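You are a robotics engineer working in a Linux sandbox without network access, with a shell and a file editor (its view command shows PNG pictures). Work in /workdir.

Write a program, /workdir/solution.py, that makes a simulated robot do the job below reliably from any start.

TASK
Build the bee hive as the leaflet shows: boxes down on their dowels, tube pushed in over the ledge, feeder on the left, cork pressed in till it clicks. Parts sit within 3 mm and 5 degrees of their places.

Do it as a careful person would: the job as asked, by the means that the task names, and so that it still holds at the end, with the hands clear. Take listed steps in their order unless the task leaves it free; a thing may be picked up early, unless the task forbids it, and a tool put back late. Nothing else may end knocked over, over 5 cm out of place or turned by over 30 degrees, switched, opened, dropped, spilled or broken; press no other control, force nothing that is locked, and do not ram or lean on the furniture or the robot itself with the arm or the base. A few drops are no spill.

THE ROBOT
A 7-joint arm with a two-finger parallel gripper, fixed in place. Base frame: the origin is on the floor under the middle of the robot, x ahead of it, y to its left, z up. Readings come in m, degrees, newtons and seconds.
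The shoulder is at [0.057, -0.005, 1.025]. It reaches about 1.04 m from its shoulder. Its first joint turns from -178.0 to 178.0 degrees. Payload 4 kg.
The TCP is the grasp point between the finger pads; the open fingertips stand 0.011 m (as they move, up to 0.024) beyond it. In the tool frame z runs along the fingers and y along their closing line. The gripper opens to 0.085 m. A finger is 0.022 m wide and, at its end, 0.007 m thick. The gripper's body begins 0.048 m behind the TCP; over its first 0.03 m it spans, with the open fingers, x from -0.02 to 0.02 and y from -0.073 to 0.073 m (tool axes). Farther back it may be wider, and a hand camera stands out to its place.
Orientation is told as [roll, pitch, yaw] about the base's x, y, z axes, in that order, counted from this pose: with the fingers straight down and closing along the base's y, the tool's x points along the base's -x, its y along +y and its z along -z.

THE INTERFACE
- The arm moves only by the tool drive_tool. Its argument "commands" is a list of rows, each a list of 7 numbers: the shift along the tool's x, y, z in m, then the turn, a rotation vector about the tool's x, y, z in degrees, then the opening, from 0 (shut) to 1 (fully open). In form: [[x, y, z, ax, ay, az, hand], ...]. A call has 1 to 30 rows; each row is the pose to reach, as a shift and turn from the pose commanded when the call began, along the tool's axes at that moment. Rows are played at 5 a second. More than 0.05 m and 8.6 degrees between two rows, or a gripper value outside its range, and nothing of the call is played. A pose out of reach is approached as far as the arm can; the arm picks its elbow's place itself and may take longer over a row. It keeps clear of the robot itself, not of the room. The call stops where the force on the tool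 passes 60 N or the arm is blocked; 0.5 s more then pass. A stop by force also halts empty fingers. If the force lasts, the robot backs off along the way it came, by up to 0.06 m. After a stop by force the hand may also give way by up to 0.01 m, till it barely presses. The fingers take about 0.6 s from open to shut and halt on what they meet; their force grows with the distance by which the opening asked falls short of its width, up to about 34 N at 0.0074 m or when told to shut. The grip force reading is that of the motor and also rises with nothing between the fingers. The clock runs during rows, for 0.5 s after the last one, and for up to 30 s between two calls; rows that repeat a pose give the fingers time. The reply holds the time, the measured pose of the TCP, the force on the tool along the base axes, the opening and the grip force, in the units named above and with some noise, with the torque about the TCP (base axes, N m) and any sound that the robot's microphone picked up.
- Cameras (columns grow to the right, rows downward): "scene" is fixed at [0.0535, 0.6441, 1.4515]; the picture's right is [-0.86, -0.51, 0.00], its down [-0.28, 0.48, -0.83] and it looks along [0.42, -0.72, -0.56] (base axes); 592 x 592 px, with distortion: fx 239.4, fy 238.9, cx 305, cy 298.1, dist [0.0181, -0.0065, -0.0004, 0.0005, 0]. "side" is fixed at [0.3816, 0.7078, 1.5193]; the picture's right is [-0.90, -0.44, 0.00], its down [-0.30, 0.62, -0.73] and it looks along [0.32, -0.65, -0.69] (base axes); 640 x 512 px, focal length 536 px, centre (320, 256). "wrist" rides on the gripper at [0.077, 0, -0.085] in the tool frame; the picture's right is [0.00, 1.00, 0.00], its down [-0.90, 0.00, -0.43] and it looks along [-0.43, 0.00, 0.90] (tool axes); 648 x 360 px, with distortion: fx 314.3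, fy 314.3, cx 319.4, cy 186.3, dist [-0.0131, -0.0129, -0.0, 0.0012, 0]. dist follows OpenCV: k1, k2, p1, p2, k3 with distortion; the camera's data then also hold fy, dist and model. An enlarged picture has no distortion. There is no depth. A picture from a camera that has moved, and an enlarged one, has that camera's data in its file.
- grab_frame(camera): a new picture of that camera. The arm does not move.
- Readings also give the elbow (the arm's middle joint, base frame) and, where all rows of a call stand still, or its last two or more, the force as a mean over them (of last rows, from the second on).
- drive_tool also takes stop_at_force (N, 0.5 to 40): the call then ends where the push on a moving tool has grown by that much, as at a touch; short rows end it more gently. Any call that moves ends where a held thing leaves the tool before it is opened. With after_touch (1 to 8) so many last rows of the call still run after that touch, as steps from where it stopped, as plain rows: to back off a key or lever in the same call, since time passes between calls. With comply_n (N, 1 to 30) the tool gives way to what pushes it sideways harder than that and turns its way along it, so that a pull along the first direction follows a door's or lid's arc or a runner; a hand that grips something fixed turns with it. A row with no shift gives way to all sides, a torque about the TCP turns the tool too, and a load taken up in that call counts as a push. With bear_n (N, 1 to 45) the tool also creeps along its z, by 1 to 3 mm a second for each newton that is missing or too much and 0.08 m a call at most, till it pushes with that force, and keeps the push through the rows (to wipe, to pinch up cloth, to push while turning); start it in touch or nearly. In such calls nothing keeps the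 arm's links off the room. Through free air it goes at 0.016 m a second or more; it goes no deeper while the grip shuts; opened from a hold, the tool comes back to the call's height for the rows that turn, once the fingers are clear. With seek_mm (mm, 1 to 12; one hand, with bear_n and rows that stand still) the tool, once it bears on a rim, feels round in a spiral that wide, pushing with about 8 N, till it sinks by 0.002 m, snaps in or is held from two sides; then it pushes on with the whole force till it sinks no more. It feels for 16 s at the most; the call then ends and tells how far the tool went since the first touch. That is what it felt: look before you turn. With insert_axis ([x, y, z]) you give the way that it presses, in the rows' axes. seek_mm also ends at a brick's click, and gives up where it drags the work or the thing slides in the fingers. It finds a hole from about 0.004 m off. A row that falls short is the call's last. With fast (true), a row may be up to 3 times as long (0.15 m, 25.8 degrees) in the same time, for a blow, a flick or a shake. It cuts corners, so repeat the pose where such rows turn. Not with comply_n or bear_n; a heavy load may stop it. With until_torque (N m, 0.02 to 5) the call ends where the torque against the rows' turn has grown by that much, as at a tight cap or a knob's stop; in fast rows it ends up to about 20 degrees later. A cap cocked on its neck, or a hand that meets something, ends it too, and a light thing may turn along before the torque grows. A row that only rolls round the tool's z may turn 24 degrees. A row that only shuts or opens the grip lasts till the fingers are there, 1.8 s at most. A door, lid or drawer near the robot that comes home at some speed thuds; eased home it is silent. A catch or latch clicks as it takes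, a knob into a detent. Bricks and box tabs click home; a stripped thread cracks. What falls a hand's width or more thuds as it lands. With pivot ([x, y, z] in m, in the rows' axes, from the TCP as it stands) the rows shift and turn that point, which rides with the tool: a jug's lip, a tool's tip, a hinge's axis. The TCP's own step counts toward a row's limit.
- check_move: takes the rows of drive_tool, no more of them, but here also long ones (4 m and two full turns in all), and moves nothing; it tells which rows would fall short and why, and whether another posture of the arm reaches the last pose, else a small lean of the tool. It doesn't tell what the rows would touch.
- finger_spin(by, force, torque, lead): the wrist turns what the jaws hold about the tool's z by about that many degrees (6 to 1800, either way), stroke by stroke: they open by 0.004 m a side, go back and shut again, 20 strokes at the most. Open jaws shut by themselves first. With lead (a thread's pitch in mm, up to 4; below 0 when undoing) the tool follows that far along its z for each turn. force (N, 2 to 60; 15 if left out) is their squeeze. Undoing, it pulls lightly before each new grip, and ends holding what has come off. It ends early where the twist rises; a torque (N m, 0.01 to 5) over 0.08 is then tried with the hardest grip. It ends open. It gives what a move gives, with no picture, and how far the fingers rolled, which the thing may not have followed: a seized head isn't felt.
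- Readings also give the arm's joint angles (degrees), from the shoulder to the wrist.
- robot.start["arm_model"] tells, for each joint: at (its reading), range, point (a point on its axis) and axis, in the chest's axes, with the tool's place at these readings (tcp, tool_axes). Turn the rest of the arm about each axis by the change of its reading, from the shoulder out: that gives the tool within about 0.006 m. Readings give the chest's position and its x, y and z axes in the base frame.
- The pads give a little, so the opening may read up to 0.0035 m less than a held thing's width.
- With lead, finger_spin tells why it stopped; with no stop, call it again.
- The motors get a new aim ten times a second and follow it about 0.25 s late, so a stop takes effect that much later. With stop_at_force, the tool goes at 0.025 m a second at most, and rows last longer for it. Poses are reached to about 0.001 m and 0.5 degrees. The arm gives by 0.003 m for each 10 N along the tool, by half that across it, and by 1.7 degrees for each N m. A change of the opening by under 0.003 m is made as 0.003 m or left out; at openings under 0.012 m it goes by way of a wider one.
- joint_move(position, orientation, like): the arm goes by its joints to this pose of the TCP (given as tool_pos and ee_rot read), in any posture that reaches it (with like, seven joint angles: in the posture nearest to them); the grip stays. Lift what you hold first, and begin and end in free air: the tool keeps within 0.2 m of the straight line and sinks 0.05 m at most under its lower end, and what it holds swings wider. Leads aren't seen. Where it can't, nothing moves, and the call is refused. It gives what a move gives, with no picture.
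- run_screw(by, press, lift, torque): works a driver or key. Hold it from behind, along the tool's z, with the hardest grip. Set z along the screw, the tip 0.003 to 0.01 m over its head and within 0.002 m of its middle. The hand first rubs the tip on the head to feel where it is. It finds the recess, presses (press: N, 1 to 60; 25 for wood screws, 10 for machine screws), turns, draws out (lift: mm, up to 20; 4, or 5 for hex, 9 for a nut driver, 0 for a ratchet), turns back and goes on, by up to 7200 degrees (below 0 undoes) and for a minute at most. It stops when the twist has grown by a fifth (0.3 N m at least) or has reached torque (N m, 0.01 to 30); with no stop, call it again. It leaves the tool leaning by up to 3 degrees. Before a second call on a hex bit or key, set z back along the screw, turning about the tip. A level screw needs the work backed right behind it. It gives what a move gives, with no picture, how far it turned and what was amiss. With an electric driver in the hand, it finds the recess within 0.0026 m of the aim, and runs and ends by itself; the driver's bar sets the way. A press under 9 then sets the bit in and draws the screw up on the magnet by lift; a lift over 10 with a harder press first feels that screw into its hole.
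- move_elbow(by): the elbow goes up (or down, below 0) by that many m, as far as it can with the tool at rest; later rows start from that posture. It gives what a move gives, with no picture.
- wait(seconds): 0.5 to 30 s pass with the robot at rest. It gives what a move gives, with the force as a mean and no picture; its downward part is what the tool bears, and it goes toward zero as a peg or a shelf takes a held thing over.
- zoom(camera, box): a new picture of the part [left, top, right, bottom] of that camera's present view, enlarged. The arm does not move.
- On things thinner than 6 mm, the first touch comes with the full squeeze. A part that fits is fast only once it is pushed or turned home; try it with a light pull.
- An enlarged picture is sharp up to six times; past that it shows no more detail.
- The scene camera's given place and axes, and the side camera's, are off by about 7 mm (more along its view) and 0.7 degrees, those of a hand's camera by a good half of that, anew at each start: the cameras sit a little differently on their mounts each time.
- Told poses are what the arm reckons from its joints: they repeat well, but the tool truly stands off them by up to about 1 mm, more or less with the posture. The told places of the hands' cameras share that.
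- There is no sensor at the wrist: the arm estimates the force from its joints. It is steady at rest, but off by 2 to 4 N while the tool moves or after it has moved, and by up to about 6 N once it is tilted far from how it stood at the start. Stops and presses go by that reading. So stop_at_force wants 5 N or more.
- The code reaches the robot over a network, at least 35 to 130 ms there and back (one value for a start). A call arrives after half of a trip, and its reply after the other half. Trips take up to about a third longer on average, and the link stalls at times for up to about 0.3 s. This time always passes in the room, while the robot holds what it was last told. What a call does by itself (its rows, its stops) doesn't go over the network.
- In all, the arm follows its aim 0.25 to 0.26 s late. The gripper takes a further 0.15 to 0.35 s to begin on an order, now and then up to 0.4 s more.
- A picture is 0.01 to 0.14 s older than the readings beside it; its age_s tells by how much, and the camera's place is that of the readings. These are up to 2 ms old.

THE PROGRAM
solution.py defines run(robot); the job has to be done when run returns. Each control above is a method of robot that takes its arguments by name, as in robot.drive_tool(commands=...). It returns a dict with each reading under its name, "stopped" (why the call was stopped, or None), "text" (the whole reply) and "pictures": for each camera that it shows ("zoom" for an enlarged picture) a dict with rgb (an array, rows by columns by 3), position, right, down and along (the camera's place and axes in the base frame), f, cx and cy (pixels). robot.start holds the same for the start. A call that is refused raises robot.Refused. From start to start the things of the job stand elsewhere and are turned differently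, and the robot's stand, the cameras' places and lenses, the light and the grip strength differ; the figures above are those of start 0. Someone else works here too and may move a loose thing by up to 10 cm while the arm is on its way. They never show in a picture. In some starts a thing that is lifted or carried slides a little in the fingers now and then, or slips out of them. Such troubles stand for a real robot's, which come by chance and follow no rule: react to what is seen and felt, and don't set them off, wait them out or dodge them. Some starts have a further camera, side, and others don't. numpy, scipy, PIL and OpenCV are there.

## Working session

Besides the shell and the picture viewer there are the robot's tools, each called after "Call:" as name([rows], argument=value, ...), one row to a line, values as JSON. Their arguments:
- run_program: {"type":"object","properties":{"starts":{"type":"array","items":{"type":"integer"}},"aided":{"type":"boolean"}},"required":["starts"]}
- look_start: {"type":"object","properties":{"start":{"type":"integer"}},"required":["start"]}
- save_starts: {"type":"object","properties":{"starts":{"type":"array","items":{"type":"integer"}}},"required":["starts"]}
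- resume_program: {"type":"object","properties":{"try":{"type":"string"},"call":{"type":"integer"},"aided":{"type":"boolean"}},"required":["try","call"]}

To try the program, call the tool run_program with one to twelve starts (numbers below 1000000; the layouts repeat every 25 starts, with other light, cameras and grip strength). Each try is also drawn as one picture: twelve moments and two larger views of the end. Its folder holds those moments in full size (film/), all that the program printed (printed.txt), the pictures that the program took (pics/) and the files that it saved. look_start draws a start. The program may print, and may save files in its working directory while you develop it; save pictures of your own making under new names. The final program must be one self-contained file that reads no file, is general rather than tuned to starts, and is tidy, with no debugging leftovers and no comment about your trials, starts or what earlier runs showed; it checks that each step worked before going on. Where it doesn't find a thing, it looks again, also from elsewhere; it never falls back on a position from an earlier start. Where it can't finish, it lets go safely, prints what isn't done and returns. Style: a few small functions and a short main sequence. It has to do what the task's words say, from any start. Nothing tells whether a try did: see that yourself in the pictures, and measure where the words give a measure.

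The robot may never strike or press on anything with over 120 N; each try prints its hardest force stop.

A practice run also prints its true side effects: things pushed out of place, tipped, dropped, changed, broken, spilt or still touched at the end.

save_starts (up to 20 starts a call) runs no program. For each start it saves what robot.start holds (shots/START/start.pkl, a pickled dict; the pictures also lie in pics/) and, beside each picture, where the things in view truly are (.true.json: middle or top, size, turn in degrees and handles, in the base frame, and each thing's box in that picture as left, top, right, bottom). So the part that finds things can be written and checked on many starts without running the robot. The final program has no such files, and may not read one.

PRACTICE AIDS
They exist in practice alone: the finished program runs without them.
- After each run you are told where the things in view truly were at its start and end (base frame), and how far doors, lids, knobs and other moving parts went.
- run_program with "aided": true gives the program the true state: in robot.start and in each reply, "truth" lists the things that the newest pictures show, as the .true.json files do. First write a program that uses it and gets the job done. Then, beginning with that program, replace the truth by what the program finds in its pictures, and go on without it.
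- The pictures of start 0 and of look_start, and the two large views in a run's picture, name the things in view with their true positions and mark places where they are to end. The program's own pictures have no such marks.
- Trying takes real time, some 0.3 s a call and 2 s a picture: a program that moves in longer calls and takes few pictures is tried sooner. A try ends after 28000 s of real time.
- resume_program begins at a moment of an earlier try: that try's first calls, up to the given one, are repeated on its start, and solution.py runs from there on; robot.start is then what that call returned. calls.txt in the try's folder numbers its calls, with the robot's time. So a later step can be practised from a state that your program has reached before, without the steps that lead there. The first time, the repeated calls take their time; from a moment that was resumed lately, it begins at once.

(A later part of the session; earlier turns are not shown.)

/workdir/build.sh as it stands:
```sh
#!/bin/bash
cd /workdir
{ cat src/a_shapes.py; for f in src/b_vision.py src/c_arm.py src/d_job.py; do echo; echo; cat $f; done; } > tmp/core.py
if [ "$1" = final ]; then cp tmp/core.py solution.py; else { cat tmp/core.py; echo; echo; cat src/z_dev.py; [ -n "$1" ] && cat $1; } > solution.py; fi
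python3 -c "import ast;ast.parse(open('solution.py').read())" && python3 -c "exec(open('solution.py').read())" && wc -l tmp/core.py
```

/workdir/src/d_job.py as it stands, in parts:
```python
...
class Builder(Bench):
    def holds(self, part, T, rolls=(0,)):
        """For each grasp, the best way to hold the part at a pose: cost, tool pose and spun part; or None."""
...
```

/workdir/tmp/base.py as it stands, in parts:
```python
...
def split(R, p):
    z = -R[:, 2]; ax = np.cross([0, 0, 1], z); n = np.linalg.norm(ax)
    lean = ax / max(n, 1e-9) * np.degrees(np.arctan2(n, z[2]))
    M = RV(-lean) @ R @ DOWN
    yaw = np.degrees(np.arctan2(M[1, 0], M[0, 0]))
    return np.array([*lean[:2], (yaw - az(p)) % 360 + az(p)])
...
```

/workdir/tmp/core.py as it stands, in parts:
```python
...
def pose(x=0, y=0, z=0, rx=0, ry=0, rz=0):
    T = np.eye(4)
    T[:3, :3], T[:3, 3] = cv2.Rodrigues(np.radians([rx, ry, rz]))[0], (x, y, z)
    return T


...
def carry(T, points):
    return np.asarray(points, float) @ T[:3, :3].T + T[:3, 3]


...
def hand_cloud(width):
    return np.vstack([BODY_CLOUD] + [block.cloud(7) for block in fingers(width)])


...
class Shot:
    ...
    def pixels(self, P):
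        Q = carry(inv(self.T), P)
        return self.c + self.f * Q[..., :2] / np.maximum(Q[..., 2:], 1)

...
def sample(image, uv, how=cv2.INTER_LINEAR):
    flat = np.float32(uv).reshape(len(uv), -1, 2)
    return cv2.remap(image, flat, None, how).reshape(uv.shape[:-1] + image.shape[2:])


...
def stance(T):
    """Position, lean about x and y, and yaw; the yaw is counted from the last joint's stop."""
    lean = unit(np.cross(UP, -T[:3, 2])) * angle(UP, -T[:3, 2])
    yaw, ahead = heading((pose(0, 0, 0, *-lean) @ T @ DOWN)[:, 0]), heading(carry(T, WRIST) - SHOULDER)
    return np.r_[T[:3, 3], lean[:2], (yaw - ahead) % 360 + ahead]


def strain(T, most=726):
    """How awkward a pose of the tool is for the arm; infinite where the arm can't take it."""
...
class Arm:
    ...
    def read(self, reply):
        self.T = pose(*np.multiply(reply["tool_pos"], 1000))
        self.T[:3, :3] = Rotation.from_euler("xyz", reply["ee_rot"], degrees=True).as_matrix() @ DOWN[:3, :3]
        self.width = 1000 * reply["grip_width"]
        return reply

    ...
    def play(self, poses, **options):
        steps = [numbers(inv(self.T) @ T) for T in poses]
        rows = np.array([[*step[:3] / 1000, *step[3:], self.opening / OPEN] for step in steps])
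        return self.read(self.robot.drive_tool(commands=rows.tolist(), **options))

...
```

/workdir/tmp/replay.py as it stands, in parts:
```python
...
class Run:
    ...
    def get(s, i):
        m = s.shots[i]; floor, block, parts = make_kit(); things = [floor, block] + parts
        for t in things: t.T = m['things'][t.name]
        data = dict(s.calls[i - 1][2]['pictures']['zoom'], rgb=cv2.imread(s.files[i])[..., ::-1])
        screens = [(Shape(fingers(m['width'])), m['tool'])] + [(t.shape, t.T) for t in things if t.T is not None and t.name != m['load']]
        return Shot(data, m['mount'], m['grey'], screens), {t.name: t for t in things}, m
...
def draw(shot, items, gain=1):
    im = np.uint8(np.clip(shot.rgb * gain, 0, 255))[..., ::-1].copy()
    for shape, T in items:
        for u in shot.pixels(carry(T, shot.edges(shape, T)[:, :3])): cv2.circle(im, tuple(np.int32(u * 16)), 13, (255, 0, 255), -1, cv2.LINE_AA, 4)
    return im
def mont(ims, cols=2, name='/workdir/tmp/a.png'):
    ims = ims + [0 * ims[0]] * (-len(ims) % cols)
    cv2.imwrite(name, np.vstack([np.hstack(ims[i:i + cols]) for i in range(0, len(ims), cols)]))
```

```bash
cd /workdir; cat > tmp/lg.sh <<'EOF'
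#!/bin/bash
# usage: lg.sh run [from] [to]
awk -v a=${2:-0} -v b=${3:-9999} '{n=substr($0,2,3)+0; if (n>=a && n<=b) print}' runs/$1/log.txt | sed -E 's/ +/ /g; s/\[ /[/g; s/ cpu [0-9.]+//; s/fits \[.* ([0-9.]+) ?\]$/q \1/' | cut -c1-${W:-210}
EOF
chmod +x tmp/lg.sh; tmp/lg.sh 010_start5 20 | grep -v -e recognise -e check_neigh; tmp/lg.sh 010_start0 105 | tail -8;  tmp/lg.sh 010_start9 170 | tail -12
```

```text
[23 38] calibrate ('mount', array([-7.43, 0.04, 5.78, -0.01, -0.05, 0.48]), 'floor', array([619.29, 40.11, 771.54, 0. , 0. , -0.41])) q 1.
[50 73] locate nest box at [520.86 247.73 741.2 0.07 -0.06 -166.24] off goal [-99.92 206.9 -30.33 0.07 -0.06 -165.83] err [-1.17 -0.25 1.7 ] yawerr -0.2 tilt 0 q 0.98
[58 80] plan nest box final True pick 0.2 [463. 233. 790. -0. -0. 284.] place 0.5 [679. 40. 821. 0. -0. 90.] fits []
[65 95] pick width 20.0 fits [0.96]
[71 105] check_hold change [0.35 -0.63 -0.26 -0.24 0.49 0.44] off goal [-0.02 -0.62 33.58 -0.39 0.14 -0.33] w 20.0 err [0.34 0.7 1.61] yawerr -0.7 tilt 1 q 0.81
[73 108] check_hold change [-0.48 0.45 0.27 -0.16 -0.37 -0.16] off goal [-0.29 0.96 15.78 0.27 0.31 0.33] w 20.0 err [-0.83 0.93 1.81] yawerr -0.1 tilt 1 q 0.88
[75 110] check_hold change [-0.17 -0.18 0.55 -0.16 -0.04 -0.1 ] off goal [-0.03 0.08 15.69 0.31 0.27 -0.06] w 20.0 err [-0.6 1.03 1.72] yawerr -0.5 tilt 1 q 0.87
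[76 116] drive_tool {'stop_at_force': 8} pos [0.6792, 0.0401, 0.8204] F [0.9, 2.6, 2.9] M [0.03, 0.35, -0.06] w 0.02 
[77 116] check_hold change [0.39 0.09 -0.49 -0.12 0.92 0.1 ] off goal [-0.26 -0.08 0.5 -0.81 0.68 -0.07] w 20.0 err [-0.6 1.46 1.53] yawerr -0.5 tilt 0 q 0.8
[83 128] locate TROUBLE its front can't be told q 0.92
[86 134] locate nest box at [619.09 40.15 771.24 -0.35 -0.31 -0.61] off goal [-0.2 0.04 -0.3 -0.35 -0.31 -0.2 ] err [-1.08 0.34 1.74] yawerr -0.6 tilt 0 q 0.89
[89 138] locate entrance tube at [545.88 359.43 752.07 -108.74 31.87 108.74] off goal [-42.81 318.59 32.71 0.62 49.64 172.76] err [-0.01 -0.54 2.05] yawerr -0.6 tilt 15 q 0.99
[90 138] plan entrance tube final True pick 0.2 [512. 381. 769. -0. -0. 147.] place 0.0 [534. 41. 813. -0. -0. 179.] fits []
[97 151] pick width 20.8 fits [0.98]
[102 158] check_hold change [0.23 -0.54 -0.03 0.04 -0.68 0.52] off goal [0.42 -0.12 47.3 1.09 0.64 179.81] w 20.8 err [-0.34 0.63 2.31] yawerr -158.1 tilt 15 q 0.98
[104 160] check_hold change [-0.41 0.08 0.76 -0.01 0.8 -0.03] off goal [0.07 -0.05 30.76 -1.11 -0.19 179.8 ] w 20.8 err [-0.8 0.28 1.41] yawerr -9.2 tilt 15 q 0.94
[105 167] drive_tool {'stop_at_force': 35} pos [0.5356, 0.0405, 0.8133] F [-20.0, 0.6, 8.9] M [-0.32, 0.39, -0.04] w 0.0208 
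[106 167] check_hold change [0.41 -0.12 -1.03 0.01 0.74 0.01] off goal [0.13 -0.22 -1.23 -0.39 0.03 -179.99] w 20.8 err [-0.82 -0.18 2.08] yawerr -80.0 tilt 15 q 0.92
[112 178] locate entrance tube at [575.52 40.92 797.03 -0.79 -90.34 -0.24] off goal [0.03 0.15 -0.56 -0.04 -0.03 -0. ] err [-0.48 0.22 1.89] yawerr 133.1 tilt 17 q 0.7
[115 182] locate brood box at [702.82 254.6 740.66 -0.05 -0.07 8.51] off goal [81.27 215.51 -79.72 0.33 0.22 9.12] err [-1.22 -0.38 1.16] yawerr -0.5 tilt 0 q 0.94
[116 182] plan brood box final True pick 0.0 [712. 195. 790. -0. -0. 189.] place 0.0 [618. -19. 871. -0. -0. 179.] fits []
[123 196] pick width 20.0 fits [0.92]
[127 201] check_hold change [-0.28 -0.84 1.23 0.62 -0.78 0.18] off goal [-0.03 1.01 32.07 1.25 -1.04 179.62] w 20.0 err [-0.12 0.5 1.79] yawerr -180.0 tilt 0 q 0.88
[129 204] check_hold change [0.16 0.53 -0.3 -0.11 -0.05 0.04] off goal [-0.44 -0.14 17.12 -0.39 0.09 -179.92] w 20.0 err [0.25 0.58 1.85] yawerr 179.5 tilt 1 q 0.86
[131 206] check_hold change [0.17 -0.01 0.04 -0. -0.04 -0.02] off goal [0.24 -0.59 15.27 0.18 -0.23 -179.91] w 20.0 err [-0.26 0.22 2.01] yawerr 179.5 tilt 1 q 0.86
[133 208] check_hold change [-0.29 -0.11 0.3 0.01 0.02 0.04] off goal [-0.5 0.21 15.58 0.22 -0.22 -179.94] w 20.0 err [-0. 1.03 1.31] yawerr 179.4 tilt 1 q 0.87
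[135 211] check_hold change [0.1 -0.01 -0.06 -0.05 0. 0.01] off goal [0.01 0.18 15.99 0.22 -0.29 -179.95] w 20.0 err [-0.49 1.03 1.72] yawerr 179.4 tilt 1 q 0.86
[136 216] drive_tool {'stop_at_force': 8} pos [0.6184, -0.0201, 0.8714] F [-0.2, -0.2, 3.9] M [0.11, 0.24, -0.06] w 0.02 
[137 216] check_hold change [-0.06 -0.35 -0.27 0.23 -0.55 0.06] off goal [0.09 0.4 0.62 1.12 -1.16 179.89] w 20.0 err [0.12 0.66 1.35] yawerr 179.3 tilt 0 q 0.88
[142 226] locate brood box at [618.57 39.98 821.13 -0.63 -0.06 179.18] off goal [-0.25 -0.48 -0.1 -0.14 -0.61 179.79] err [-0.65 -0.04 1.63] yawerr 179.2 tilt 0 q 0.93
[145 230] locate lower honey box at [833.22 10.51 740.68 -0.02 0.03 164.88] off goal [-214.48 26.45 -131.94 0.11 -0.38 -14.3 ] err [-0.79 0.52 0.68] yawerr -0.1 tilt 0 q 0.94
[146 230] plan lower honey box final True pick 4.5 [775. 26. 775. -0. -0. 255.] place 0.4 [558. 41. 905. 0. -0. 269.] fits []
[154 246] pick width 20.0 fits [0.92]
[159 251] check_hold change [0.05 0.34 0.44 -0.74 -0.21 0.15] off goal [-1.01 -0.2 33.32 1.31 -0.55 179.96] w 20.0 err [-0.5 0.24 2.46] yawerr 179.2 tilt 1 q 0.86
[161 254] check_hold change [-0.43 0.39 0.36 -0.04 0.26 -0.01] off goal [-0.19 0.51 16.06 0.27 0.48 179.97] w 20.0 err [0.06 -0.72 2.19] yawerr 179.1 tilt 0 q 0.88
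[162 260] drive_tool {'stop_at_force': 8} pos [0.5582, 0.0411, 0.9062] F [1.1, 1.5, 4.7] M [-0.36, 0.12, 0.18] w 0.02 
[163 260] check_hold change [0.07 -0.07 -0.06 -0.01 -0.51 0.1 ] off goal [-0.88 0.41 1.05 0.45 -0.48 179.68] w 20.0 err [-0.2 -0.37 2.18] yawerr 179.9 tilt 0 q 0.86
[168 267] locate lower honey box at [618.12 39.61 871.21 -0.14 0.08 -0.98] off goal [0.1 0.33 0.08 -0.75 -0.29 179.84] err [-0.85 -0.33 1.21] yawerr -180.0 tilt 0 q 0.89
[171 272] locate upper honey box at [541.11 -153.55 741.02 -0.01 -0. -163.48] off goal [-73.52 -194.13 -165.77 0.13 0.18 -162.5 ] err [-0.89 1.45 1.02] yawerr 179.5 tilt 0 q 0.94
[172 272] plan upper honey box final True pick 0.0 [524. -96. 775. -0. 0. 197.] place 0.0 [619. 100. 940. -0. 0. 179.] fits []
[180 288] pick width 20.0 fits [0.89]
[185 294] check_hold change [-0.31 -0.49 -0.32 -0.71 0. 0.32] off goal [-0.73 -0.06 33.37 -0.78 0.32 -0.24] w 20.0 err [-1.35 0.1 2.58] yawerr -0.2 tilt 0 q 0.89
[187 296] check_hold change [-0.58 0.18 0.21 -0.16 0.41 -0.08] off goal [-0.78 0.07 15.98 -0.04 -0.38 -0.17] w 20.0 err [-1.72 -0.11 2.19] yawerr -0.2 tilt 1 q 0.92
[189 299] check_hold change [0.39 -0.05 0.08 0.05 -0.05 -0.02] off goal [0.08 -0.47 15.47 -0.19 0.06 -0.15] w 20.0 err [-0.68 0.4 1.68] yawerr -0.1 tilt 1 q 0.91
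[190 304] drive_tool {'stop_at_force': 8} pos [0.6199, 0.0993, 0.9402] F [-0.1, 1.3, 4.7] M [-0.44, 0.27, -0.04] w 0.02 
[191 304] check_hold change [-0.17 0.12 0.49 -0.27 -0.27 0.09] off goal [-0.41 -0.55 0.68 -0.96 0.23 -0.24] w 20.0 err [-1.12 0.6 1.89] yawerr -0.2 tilt 0 q 0.83
[196 313] locate upper honey box at [618.54 39.54 906.13 -0.1 0.03 -1.29] off goal [0.38 -0.15 -0.08 0.04 -0.05 -0.31] err [-0.45 0.58 1.13] yawerr -0.3 tilt 0 q 0.92
[199 318] locate lid at [585.76 -370.62 741.02 -0.03 -0.06 -177.79] off goal [-23.42 -410.51 -200.84 0.03 0.09 -176.49] err [-1.24 1.4 1.02] yawerr -0.8 tilt 0 q 0.95
[200 318] plan lid final True pick 2.9 [586. -371. 788. -0. 0. 2.] place 0.0 [619. 40. 988. -0. 0. 179.] fits []
[207 334] pick width 16.1 fits [0.95]
[212 344] check_hold change [0.44 -0.73 -0.22 -0.33 0.09 0.2 ] off goal [0.76 0.48 32.49 -0.23 -0.42 0.19] w 16.1 err [0.22 0.23 1.62] yawerr -0.1 tilt 1 q 0.89
[214 347] check_hold change [-0.06 0.13 0.1 0.03 -0.02 0.01] off goal [-0.77 -0.33 16.08 -0.21 0.2 -0.32] w 16.1 err [-0.13 0.42 1.21] yawerr -0.6 tilt 0 q 0.85
[216 349] check_hold change [0.15 -0.35 -0.1 0.03 -0.03 0.03] off goal [0.68 0.69 15.88 0.23 -0.17 0.15] w 16.1 err [0.21 1.27 2.02] yawerr -0.1 tilt 0 q 0.84
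[218 351] check_hold change [-0.11 0.04 0.15 -0.05 0.08 -0.03] off goal [-0.47 -0.43 15.72 -0.22 0.24 0.18] w 16.1 err [-0.82 0.32 1.86] yawerr -0.1 tilt 0 q 0.86
[219 357] drive_tool {'stop_at_force': 8} pos [0.6184, 0.0387, 0.9885] F [0.8, 0.8, -2.0] M [-0.12, 0.16, 0.17] w 0.0161 STOP stopped in row 19: touch as the tool got
[220 357] check_hold change [-0.11 0.3 -0.1 -0.01 -0.11 0.05] off goal [-0.06 -0.41 0.53 -0.13 0.25 0.12] w 16.1 err [-0.41 0.27 1.66] yawerr -0.2 tilt 0 q 0.85
[225 365] locate lid at [618.79 38.86 940.92 -0.16 0.21 -1.17] off goal [0.25 -0.74 -0.22 -0.06 0.17 0.13] err [-0.14 -0.09 0.91] yawerr -0.2 tilt 0 q 0.95
[228 371] locate cork at [705.83 453.51 738.43 -0.42 -1.7 -3.27] off goal [79.29 452.9 -209.03 -0.23 -1.9 -2.11] err [0.41 -0.37 -1.57] yawerr -30.3 tilt 0 q 0.94
[229 371] plan cork final True pick 3.8 [701. 448. 779. 16. -13. 237.] place 3.6 [615. -3. 989. 17. -10. 239.] fits []
[236 385] pick width 24.4 fits [0.87]
[241 394] check_hold change [-0.17 0.18 -0.57 0.73 -0.73 0.27] off goal [-0.08 -0.08 33.89 -1.36 0.7 -120.29] w 24.4 err [-0.5 -0.07 -0.1 ] yawerr -150.5 tilt 2 q 0.93
[243 396] check_hold change [-1.11 0.47 1.11 0.57 1.48 0.23] off goal [-0.67 -0.65 15.88 1.19 1.31 -120.23] w 24.4 err [-0.58 -1.06 -1.1 ] yawerr -150.4 tilt 1 q 0.92
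[245 398] check_hold change [-0.46 0.35 0.08 0.12 0.4 0.05] off goal [0.39 -0.11 16.93 0.08 0.58 -119.72] w 24.4 err [-0.38 -1.28 -1.06] yawerr -149.9 tilt 2 q 0.93
[246 405] drive_tool {'stop_at_force': 35} pos [0.6154, -0.0015, 0.9888] F [-6.1, -0.6, 18.5] M [-0.14, -0.12, -0.09] w 0.0244 
[247 405] check_hold change [1.93 -0.67 -1.7 -0.11 -2.23 -0.04] off goal [0.71 -0.09 0.47 -1.41 -1.24 -119.66] w 24.4 err [-1.03 -0.81 0.48] yawerr -150.8 tilt 2 q 0.88
[252 413] locate cork at [619.1 3.08 949.94 -0.17 0.24 -1.17] off goal [1.01 0.21 0.93 -0.01 0.04 -0. ] err [0.18 0.12 0.94] yawerr -31.2 tilt 0 q 1.
[255 418] locate feeder at [669.16 379.18 746.04 0.02 0.01 0.33] off goal [44.11 305.82 -197.76 0.18 -0.2 1.5 ] err [-0.82 -0.83 0.04] yawerr 0.3 tilt 0 q 0.81
[256 418] plan feeder final True pick 0.9 [667. 379. 806. 3. -10. 195.] place 0.8 [618. 74. 1005. 5. -9. 209.] fits []
[263 432] pick width 33.3 fits [0.85]
[267 440] check_hold change [0.08 -0.01 0.7 0.03 -0.19 0.01] off goal [-1.24 0.34 36.71 -0.42 -0.16 -150.05] w 33.3 err [-1.32 -0.5 1.52] yawerr -164.2 tilt 0 q 0.69
[269 442] check_hold change [-3.17 -0.07 2.57 0.14 3.61 0.02] off goal [0.89 0.14 18.48 4.87 1.6 -149.96] w 33.3 err [-2.08 -0.95 -1.77] yawerr -164.2 tilt 0 q 0.77
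[271 444] check_hold change [0.23 0.31 -0.17 0.12 -0.24 0. ] off goal [-0.2 -0.63 20.71 0.01 0.18 -150.04] w 33.3 err [-1.49 -0.71 -1.47] yawerr -164.2 tilt 3 q 0.73
[273 446] check_hold change [-0.52 0.08 0.38 0.18 0.66 0.02] off goal [-0.16 0.89 20.45 0.8 0.65 -150.03] w 33.3 err [-1.68 -1.43 -1.74] yawerr -164.2 tilt 3 q 0.75
[275 448] check_hold change [0.3 -0.16 -0.54 -0.18 -0.61 -0.02] off goal [0.18 -0.46 22.07 -0.73 -1. -149.92] w 33.3 err [-1.93 -1.03 -1.12] yawerr -164.1 tilt 4 q 0.75
[277 455] drive_tool {'stop_at_force': 8} pos [0.6199, 0.0755, 1.0066] F [0.2, -0.4, 0.3] M [0.0, 0.06, 0.16] w 0.0333 
[278 455] check_hold change [0.72 -0.15 -0.35 -0.33 -0.68 -0.04] off goal [-0.32 -0.05 -0.9 -0.57 -0.43 -150.05] w 33.3 err [-1.52 -0.9 -1.08] yawerr -164.2 tilt 3 q 0.74
[283 463] locate feeder at [619.9 75.03 944.51 -0.17 0.18 -1.17] off goal [0.36 0.18 -0.31 -0.02 -0.03 0. ] err [0.01 0.12 0.51] yawerr -13.2 tilt 0 q 0.8
[137 246] check_neighbours [] fits []
[137 246] plan lower honey box final True pick 169.5 [847. -57. 781. -4. -18. 257.] place 0.0 [671. 49. 905. 0. -1. 180.] fits []
[137 246] pick TROUBLE there is no free way fits []
[140 255] recognise lower honey box [909. -72.] 0.90
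[140 255] locate lower honey box at [909.31 -71.74 739.98 -0.07 -0.01 77.12] off goal [236.53 -62.44 -132.3 0.08 0.59 76.84] err [1.29 -0.72 -0.02] yawerr 0.1 tilt 0 q 0.91
[141 255] check_neighbours [] fits []
[141 255] plan lower honey box final True pick 169.5 [847. -58. 781. -4. -18. 257.] place 0.0 [671. 49. 905. 0. -1. 180.] fits []
[141 255] pick TROUBLE there is no free way fits []
[185 323] recognise lid [566. -382.] 0.70
[188 330] recognise lid [568. -398.] 0.57
[188 330] locate TROUBLE it is not where it was q 0.7
[192 338] recognise lid [566. -382.] 0.71
[195 345] recognise lid [568. -398.] 0.57
[195 345] locate TROUBLE it is not where it was q 0.71
[199 352] recognise lid [566. -382.] 0.71
[202 359] recognise lid [568. -398.] 0.56
[202 359] locate TROUBLE it is not where it was q 0.71
[206 366] recognise lid [566. -382.] 0.71
[209 374] recognise lid [568. -399.] 0.58
[209 374] locate TROUBLE it is not where it was q 0.71
```

```bash
cd /workdir && cat > tmp/t.py <<'EOF'
exec(open('tmp/replay.py').read())
A, B, C = Run('runs/010_start0'), Run('runs/010_start5'), Run('runs/010_start9')
ims=[]
sh,th,m=C.get(188); ims.append(draw(sh,[(th['lid'].shape,th['lid'].T)],1))
sh,th,m=B.get(83); ims.append(draw(sh,[],1))
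p=th['nest box']
for P in p.marks+[carry(pose(rz=90),p.marks[2])]:
    print(np.median(sample(sh.hsv, sh.pixels(carry(p.T,P)),cv2.INTER_NEAREST),0))
for i in (269,247,252,283):
    ims.append(cv2.imread(glob.glob('runs/010_start5/v%03d*'%i)[0]))
mont(ims)
class F: start=dict(tool_pos=[.5,0,1],ee_rot=[0,0,180],grip_width=.085)
sh,th,m=A.get(140); b=Builder(F); b.floor,b.block,*b.parts=th.values(); b.table=m['table']; p=b.parts[3]
for (c,G),s,e in zip(p.grasps,b.holds(p,p.T),b.holds(p,p.goal)):
    if s or strain(p.T@G)<99: print(stance(p.T@G).round(), round(strain(p.T@G),1), s and round(s[0],1), e and round(e[0],1), p.shape.holds(carry(G,hand_cloud(34)),1.5).sum())
EOF
python3 tmp/t.py
```

```text
[39.25  0.37  1.44]
[39.14  0.34  1.26]
[30.7   0.62  0.8 ]
[32.51  0.56  0.98]
[35.58  0.53  1.13]
[217.6    0.28   0.44]
[917. -12. 776.  -7. -31. 167.] 4.7 None None 14
[915. -12. 775.  -9. -39. 167.] 7.1 None None 11
[ 891. -129.  776.   -5.  -23.  167.] 4.3 None None 18
[ 890. -129.  776.   -7.  -31.  167.] 4.6 None None 14
[ 888. -128.  775.   -9.  -39.  167.] 7.1 None None 11
```

View /workdir/tmp/a.png

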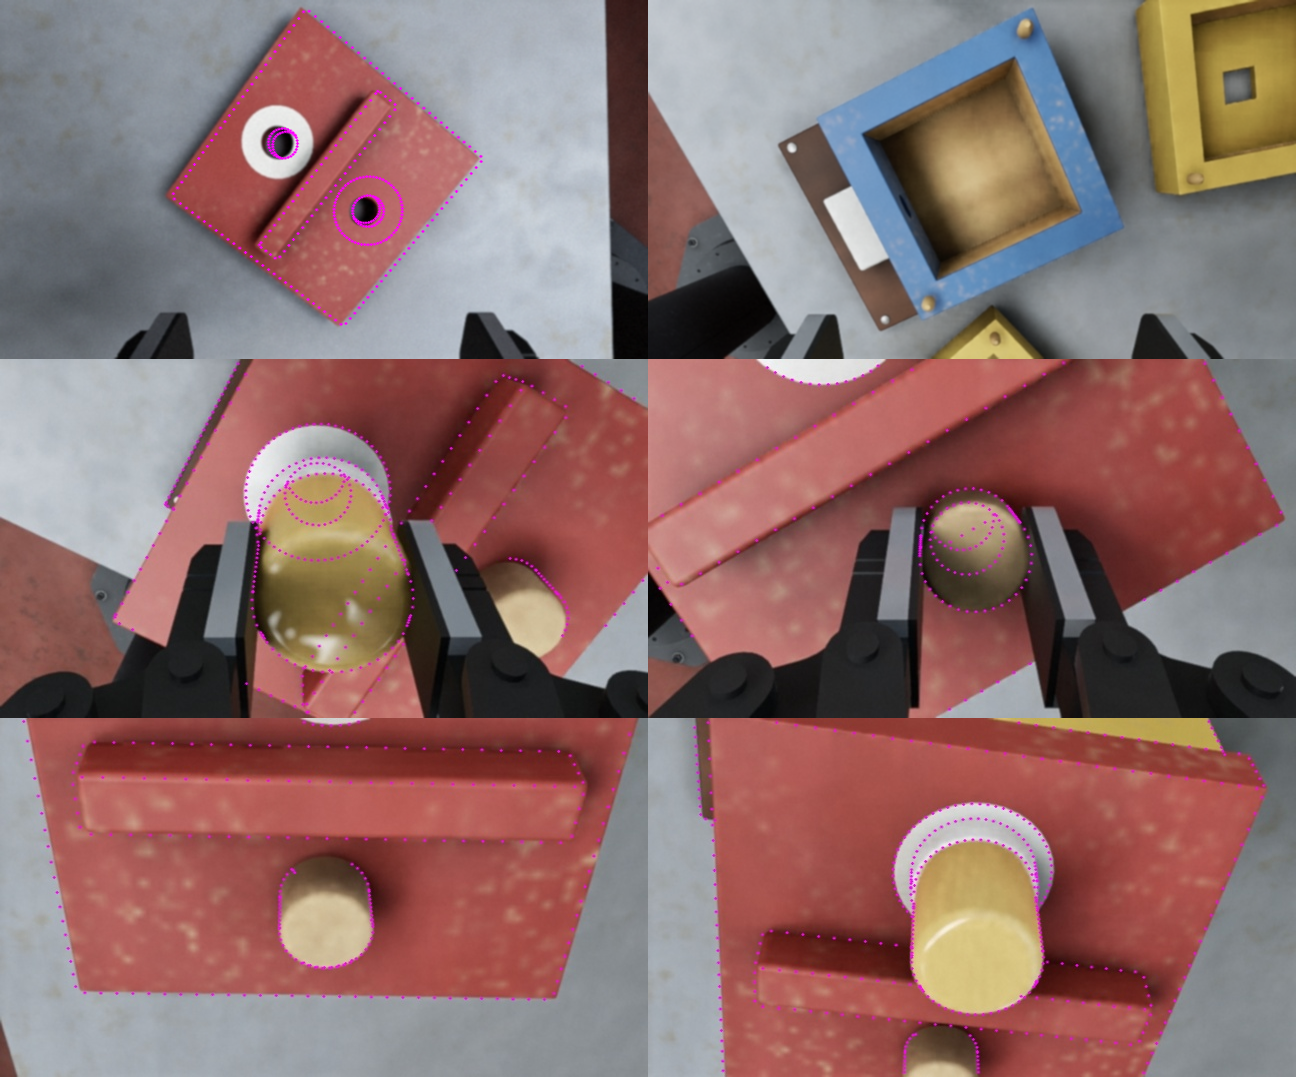

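```bash
cd /workdir && sed -n '103,106p;244,247p' runs/010_start5/calls.txt; cat > tmp/exp.py <<'EOF'
def run(robot):
    arm = Arm(robot); arm.opening = 0
    arm.read(robot.wait(seconds=0.5))
    way = np.array([1., 0, 0]) if arm.T[2, 3] < 900 else np.array([0, 0, -1.])
    T0 = arm.T; total = 0
    for d in ([6, 6, 6, 6, 4, 4, 4, 4, 4, 4, 4] if way[0] else [6, 4, 3, 3, 3, 3, 3, 3, 3, 3, 3, 3]):
        total += d
        r = arm.play([pose(*way * d * k / 3) @ arm.T for k in (1, 2, 3, 3, 3)])
        odd = [l for l in r['text'].split('\n') if not l.startswith(('chest', 'elbow', 'time', 'tool_pos', 'ee_rot', 'wrist_force', 'ft_torque', 'grip_width', 'gripper_force', 'joint'))]
        print(total, (arm.T - T0)[:3, 3].round(1), odd, [k for k in r if 'sound' in k or 'hear' in k])
        if abs(np.dot(r['wrist_force'], way)) > 45 or r['stopped']: break
EOF
./build.sh tmp/exp.py
```

```text
103 159.8 s drive_tool
104 159.9 s zoom
105 167.2 s drive_tool
106 167.2 s zoom
244 397.9 s drive_tool
245 398.0 s zoom
246 405.1 s drive_tool
247 405.2 s zoom
872 tmp/core.py
```

Call:
resume_program(try="010_start5", call=245, aided=true)

```text
start 5: the program ran to its end; ended at 418 s after 13 calls; force stops 0; side effects: hive lid is still touched; hive cork is still touched; picture: runs/011_start5/film.png
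truly, at the start (base frame, m): blue nest box middle [0.522, 0.248, 0.77], turned 104.0 degrees; green brood box middle [0.704, 0.255, 0.77], turned -81.0 degrees; yellow honey box middle [0.542, -0.155, 0.763], turned -73.0 degrees; yellow honey box middle [0.834, 0.01, 0.763], turned 75.0 degrees; red hive lid middle [0.587, -0.372, 0.759], turned 93.0 degrees; syrup feeder middle [0.67, 0.38, 0.776], turned -90.0 degrees; bamboo entrance tube middle [0.524, 0.374, 0.75], turned -122.0 degrees; cork middle [0.705, 0.454, 0.755], turned -63.0 degrees
truly, at the end (base frame, m): blue nest box middle [0.62, 0.04, 0.8], turned -90.0 degrees; green brood box middle [0.619, 0.04, 0.85], turned -90.0 degrees; yellow honey box middle [0.619, 0.039, 0.928], turned -91.0 degrees; yellow honey box middle [0.619, 0.04, 0.893], turned 89.0 degrees; red hive lid middle [0.62, 0.039, 0.959], turned -91.0 degrees; syrup feeder middle [0.67, 0.38, 0.776], turned -90.0 degrees; bamboo entrance tube middle [0.549, 0.04, 0.795], turned -87.0 degrees; cork middle [0.619, 0.004, 0.963], turned -60.0 degrees
6 [ 0.2  0.2 -6.3] ['mean force: [-0.63, 0.96, -0.11]'] []
10 [  0.3  -0.1 -10.9] ['mean force: [-0.86, 1.0, 0.32]'] []
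13 [  0.1  -0.1 -13.8] ['mean force: [-0.35, 0.01, 0.18]'] []
16 [ -0.6   0.4 -16.1] ['mean force: [0.01, -0.62, 0.25]'] []
19 [ -0.2   0.3 -17.5] ['mean force: [-1.34, 0.44, 2.46]'] []
22 [ -0.1   0.2 -17.7] ['mean force: [-3.05, -0.03, 6.92]'] []
25 [ -0.1   0.2 -18. ] ['mean force: [-3.82, -0.17, 9.77]'] []
28 [ -0.2   0.3 -18.6] ['mean force: [-4.91, -0.27, 14.59]'] []
31 [ -0.6   0.2 -19.4] ['mean force: [-6.07, -0.51, 18.82]', 'heard: snap'] ['heard']
34 [ -0.5   0.1 -19.7] ['mean force: [-6.93, -0.69, 22.77]'] []
37 [ -0.1   0.3 -21.2] ['mean force: [-7.1, -0.9, 24.33]'] []
40 [  0.    0.2 -21.3] ['mean force: [-7.18, -0.61, 28.96]'] []
```

Call:
resume_program(try="010_start5", call=104, aided=true)

```text
start 5: the program ran to its end; ended at 178 s after 12 calls; force stops 0; side effects: hive nest is still touched; hive tube is still touched; picture: runs/012_start5/film.png
truly, at the start (base frame, m): blue nest box middle [0.522, 0.248, 0.77], turned 104.0 degrees; green brood box middle [0.704, 0.255, 0.77], turned -81.0 degrees; yellow honey box middle [0.542, -0.155, 0.763], turned -73.0 degrees; yellow honey box middle [0.834, 0.01, 0.763], turned 75.0 degrees; red hive lid middle [0.587, -0.372, 0.759], turned 93.0 degrees; syrup feeder middle [0.67, 0.38, 0.776], turned -90.0 degrees; bamboo entrance tube middle [0.524, 0.374, 0.75], turned -122.0 degrees; cork middle [0.705, 0.454, 0.755], turned -63.0 degrees
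truly, at the end (base frame, m): blue nest box middle [0.621, 0.04, 0.8], turned -90.0 degrees; green brood box middle [0.704, 0.255, 0.77], turned -81.0 degrees; yellow honey box middle [0.542, -0.155, 0.763], turned -73.0 degrees; yellow honey box middle [0.834, 0.01, 0.763], turned 75.0 degrees; red hive lid middle [0.587, -0.372, 0.759], turned 93.0 degrees; syrup feeder middle [0.67, 0.38, 0.776], turned -90.0 degrees; bamboo entrance tube middle [0.551, 0.041, 0.795], turned -90.0 degrees; cork middle [0.705, 0.454, 0.755], turned -63.0 degrees; feeder block middle [0.67, 0.38, 0.751], turned -90.0 degrees
6 [ 5.4  0.5 -0.7] ['mean force: [0.51, -1.02, -1.12]'] []
12 [ 8.3 -0.5  0. ] ['mean force: [-5.97, -1.25, 1.48]'] []
18 [17.   0.1  0.1] ['mean force: [-2.85, -0.3, 3.2]'] []
24 [23.5  0.   0.1] ['mean force: [-2.83, 0.47, 2.89]'] []
28 [27.1 -0.1  0.1] ['mean force: [-1.73, 0.09, 2.24]'] []
32 [30.8 -0.1  0.3] ['mean force: [-3.02, -0.17, 3.13]'] []
36 [31.1 -0.4  0.2] ['mean force: [-7.69, -0.94, 4.54]'] []
40 [31.3 -0.3  0.3] ['mean force: [-14.41, -1.23, 7.0]'] []
44 [31.9 -0.4  0.1] ['mean force: [-19.74, -1.91, 8.94]'] []
48 [32.9 -0.5 -0.6] ['mean force: [-25.32, -0.96, 10.62]'] []
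52 [35.  -0.1 -1.4] ['mean force: [-28.25, -1.18, 10.68]'] []
```

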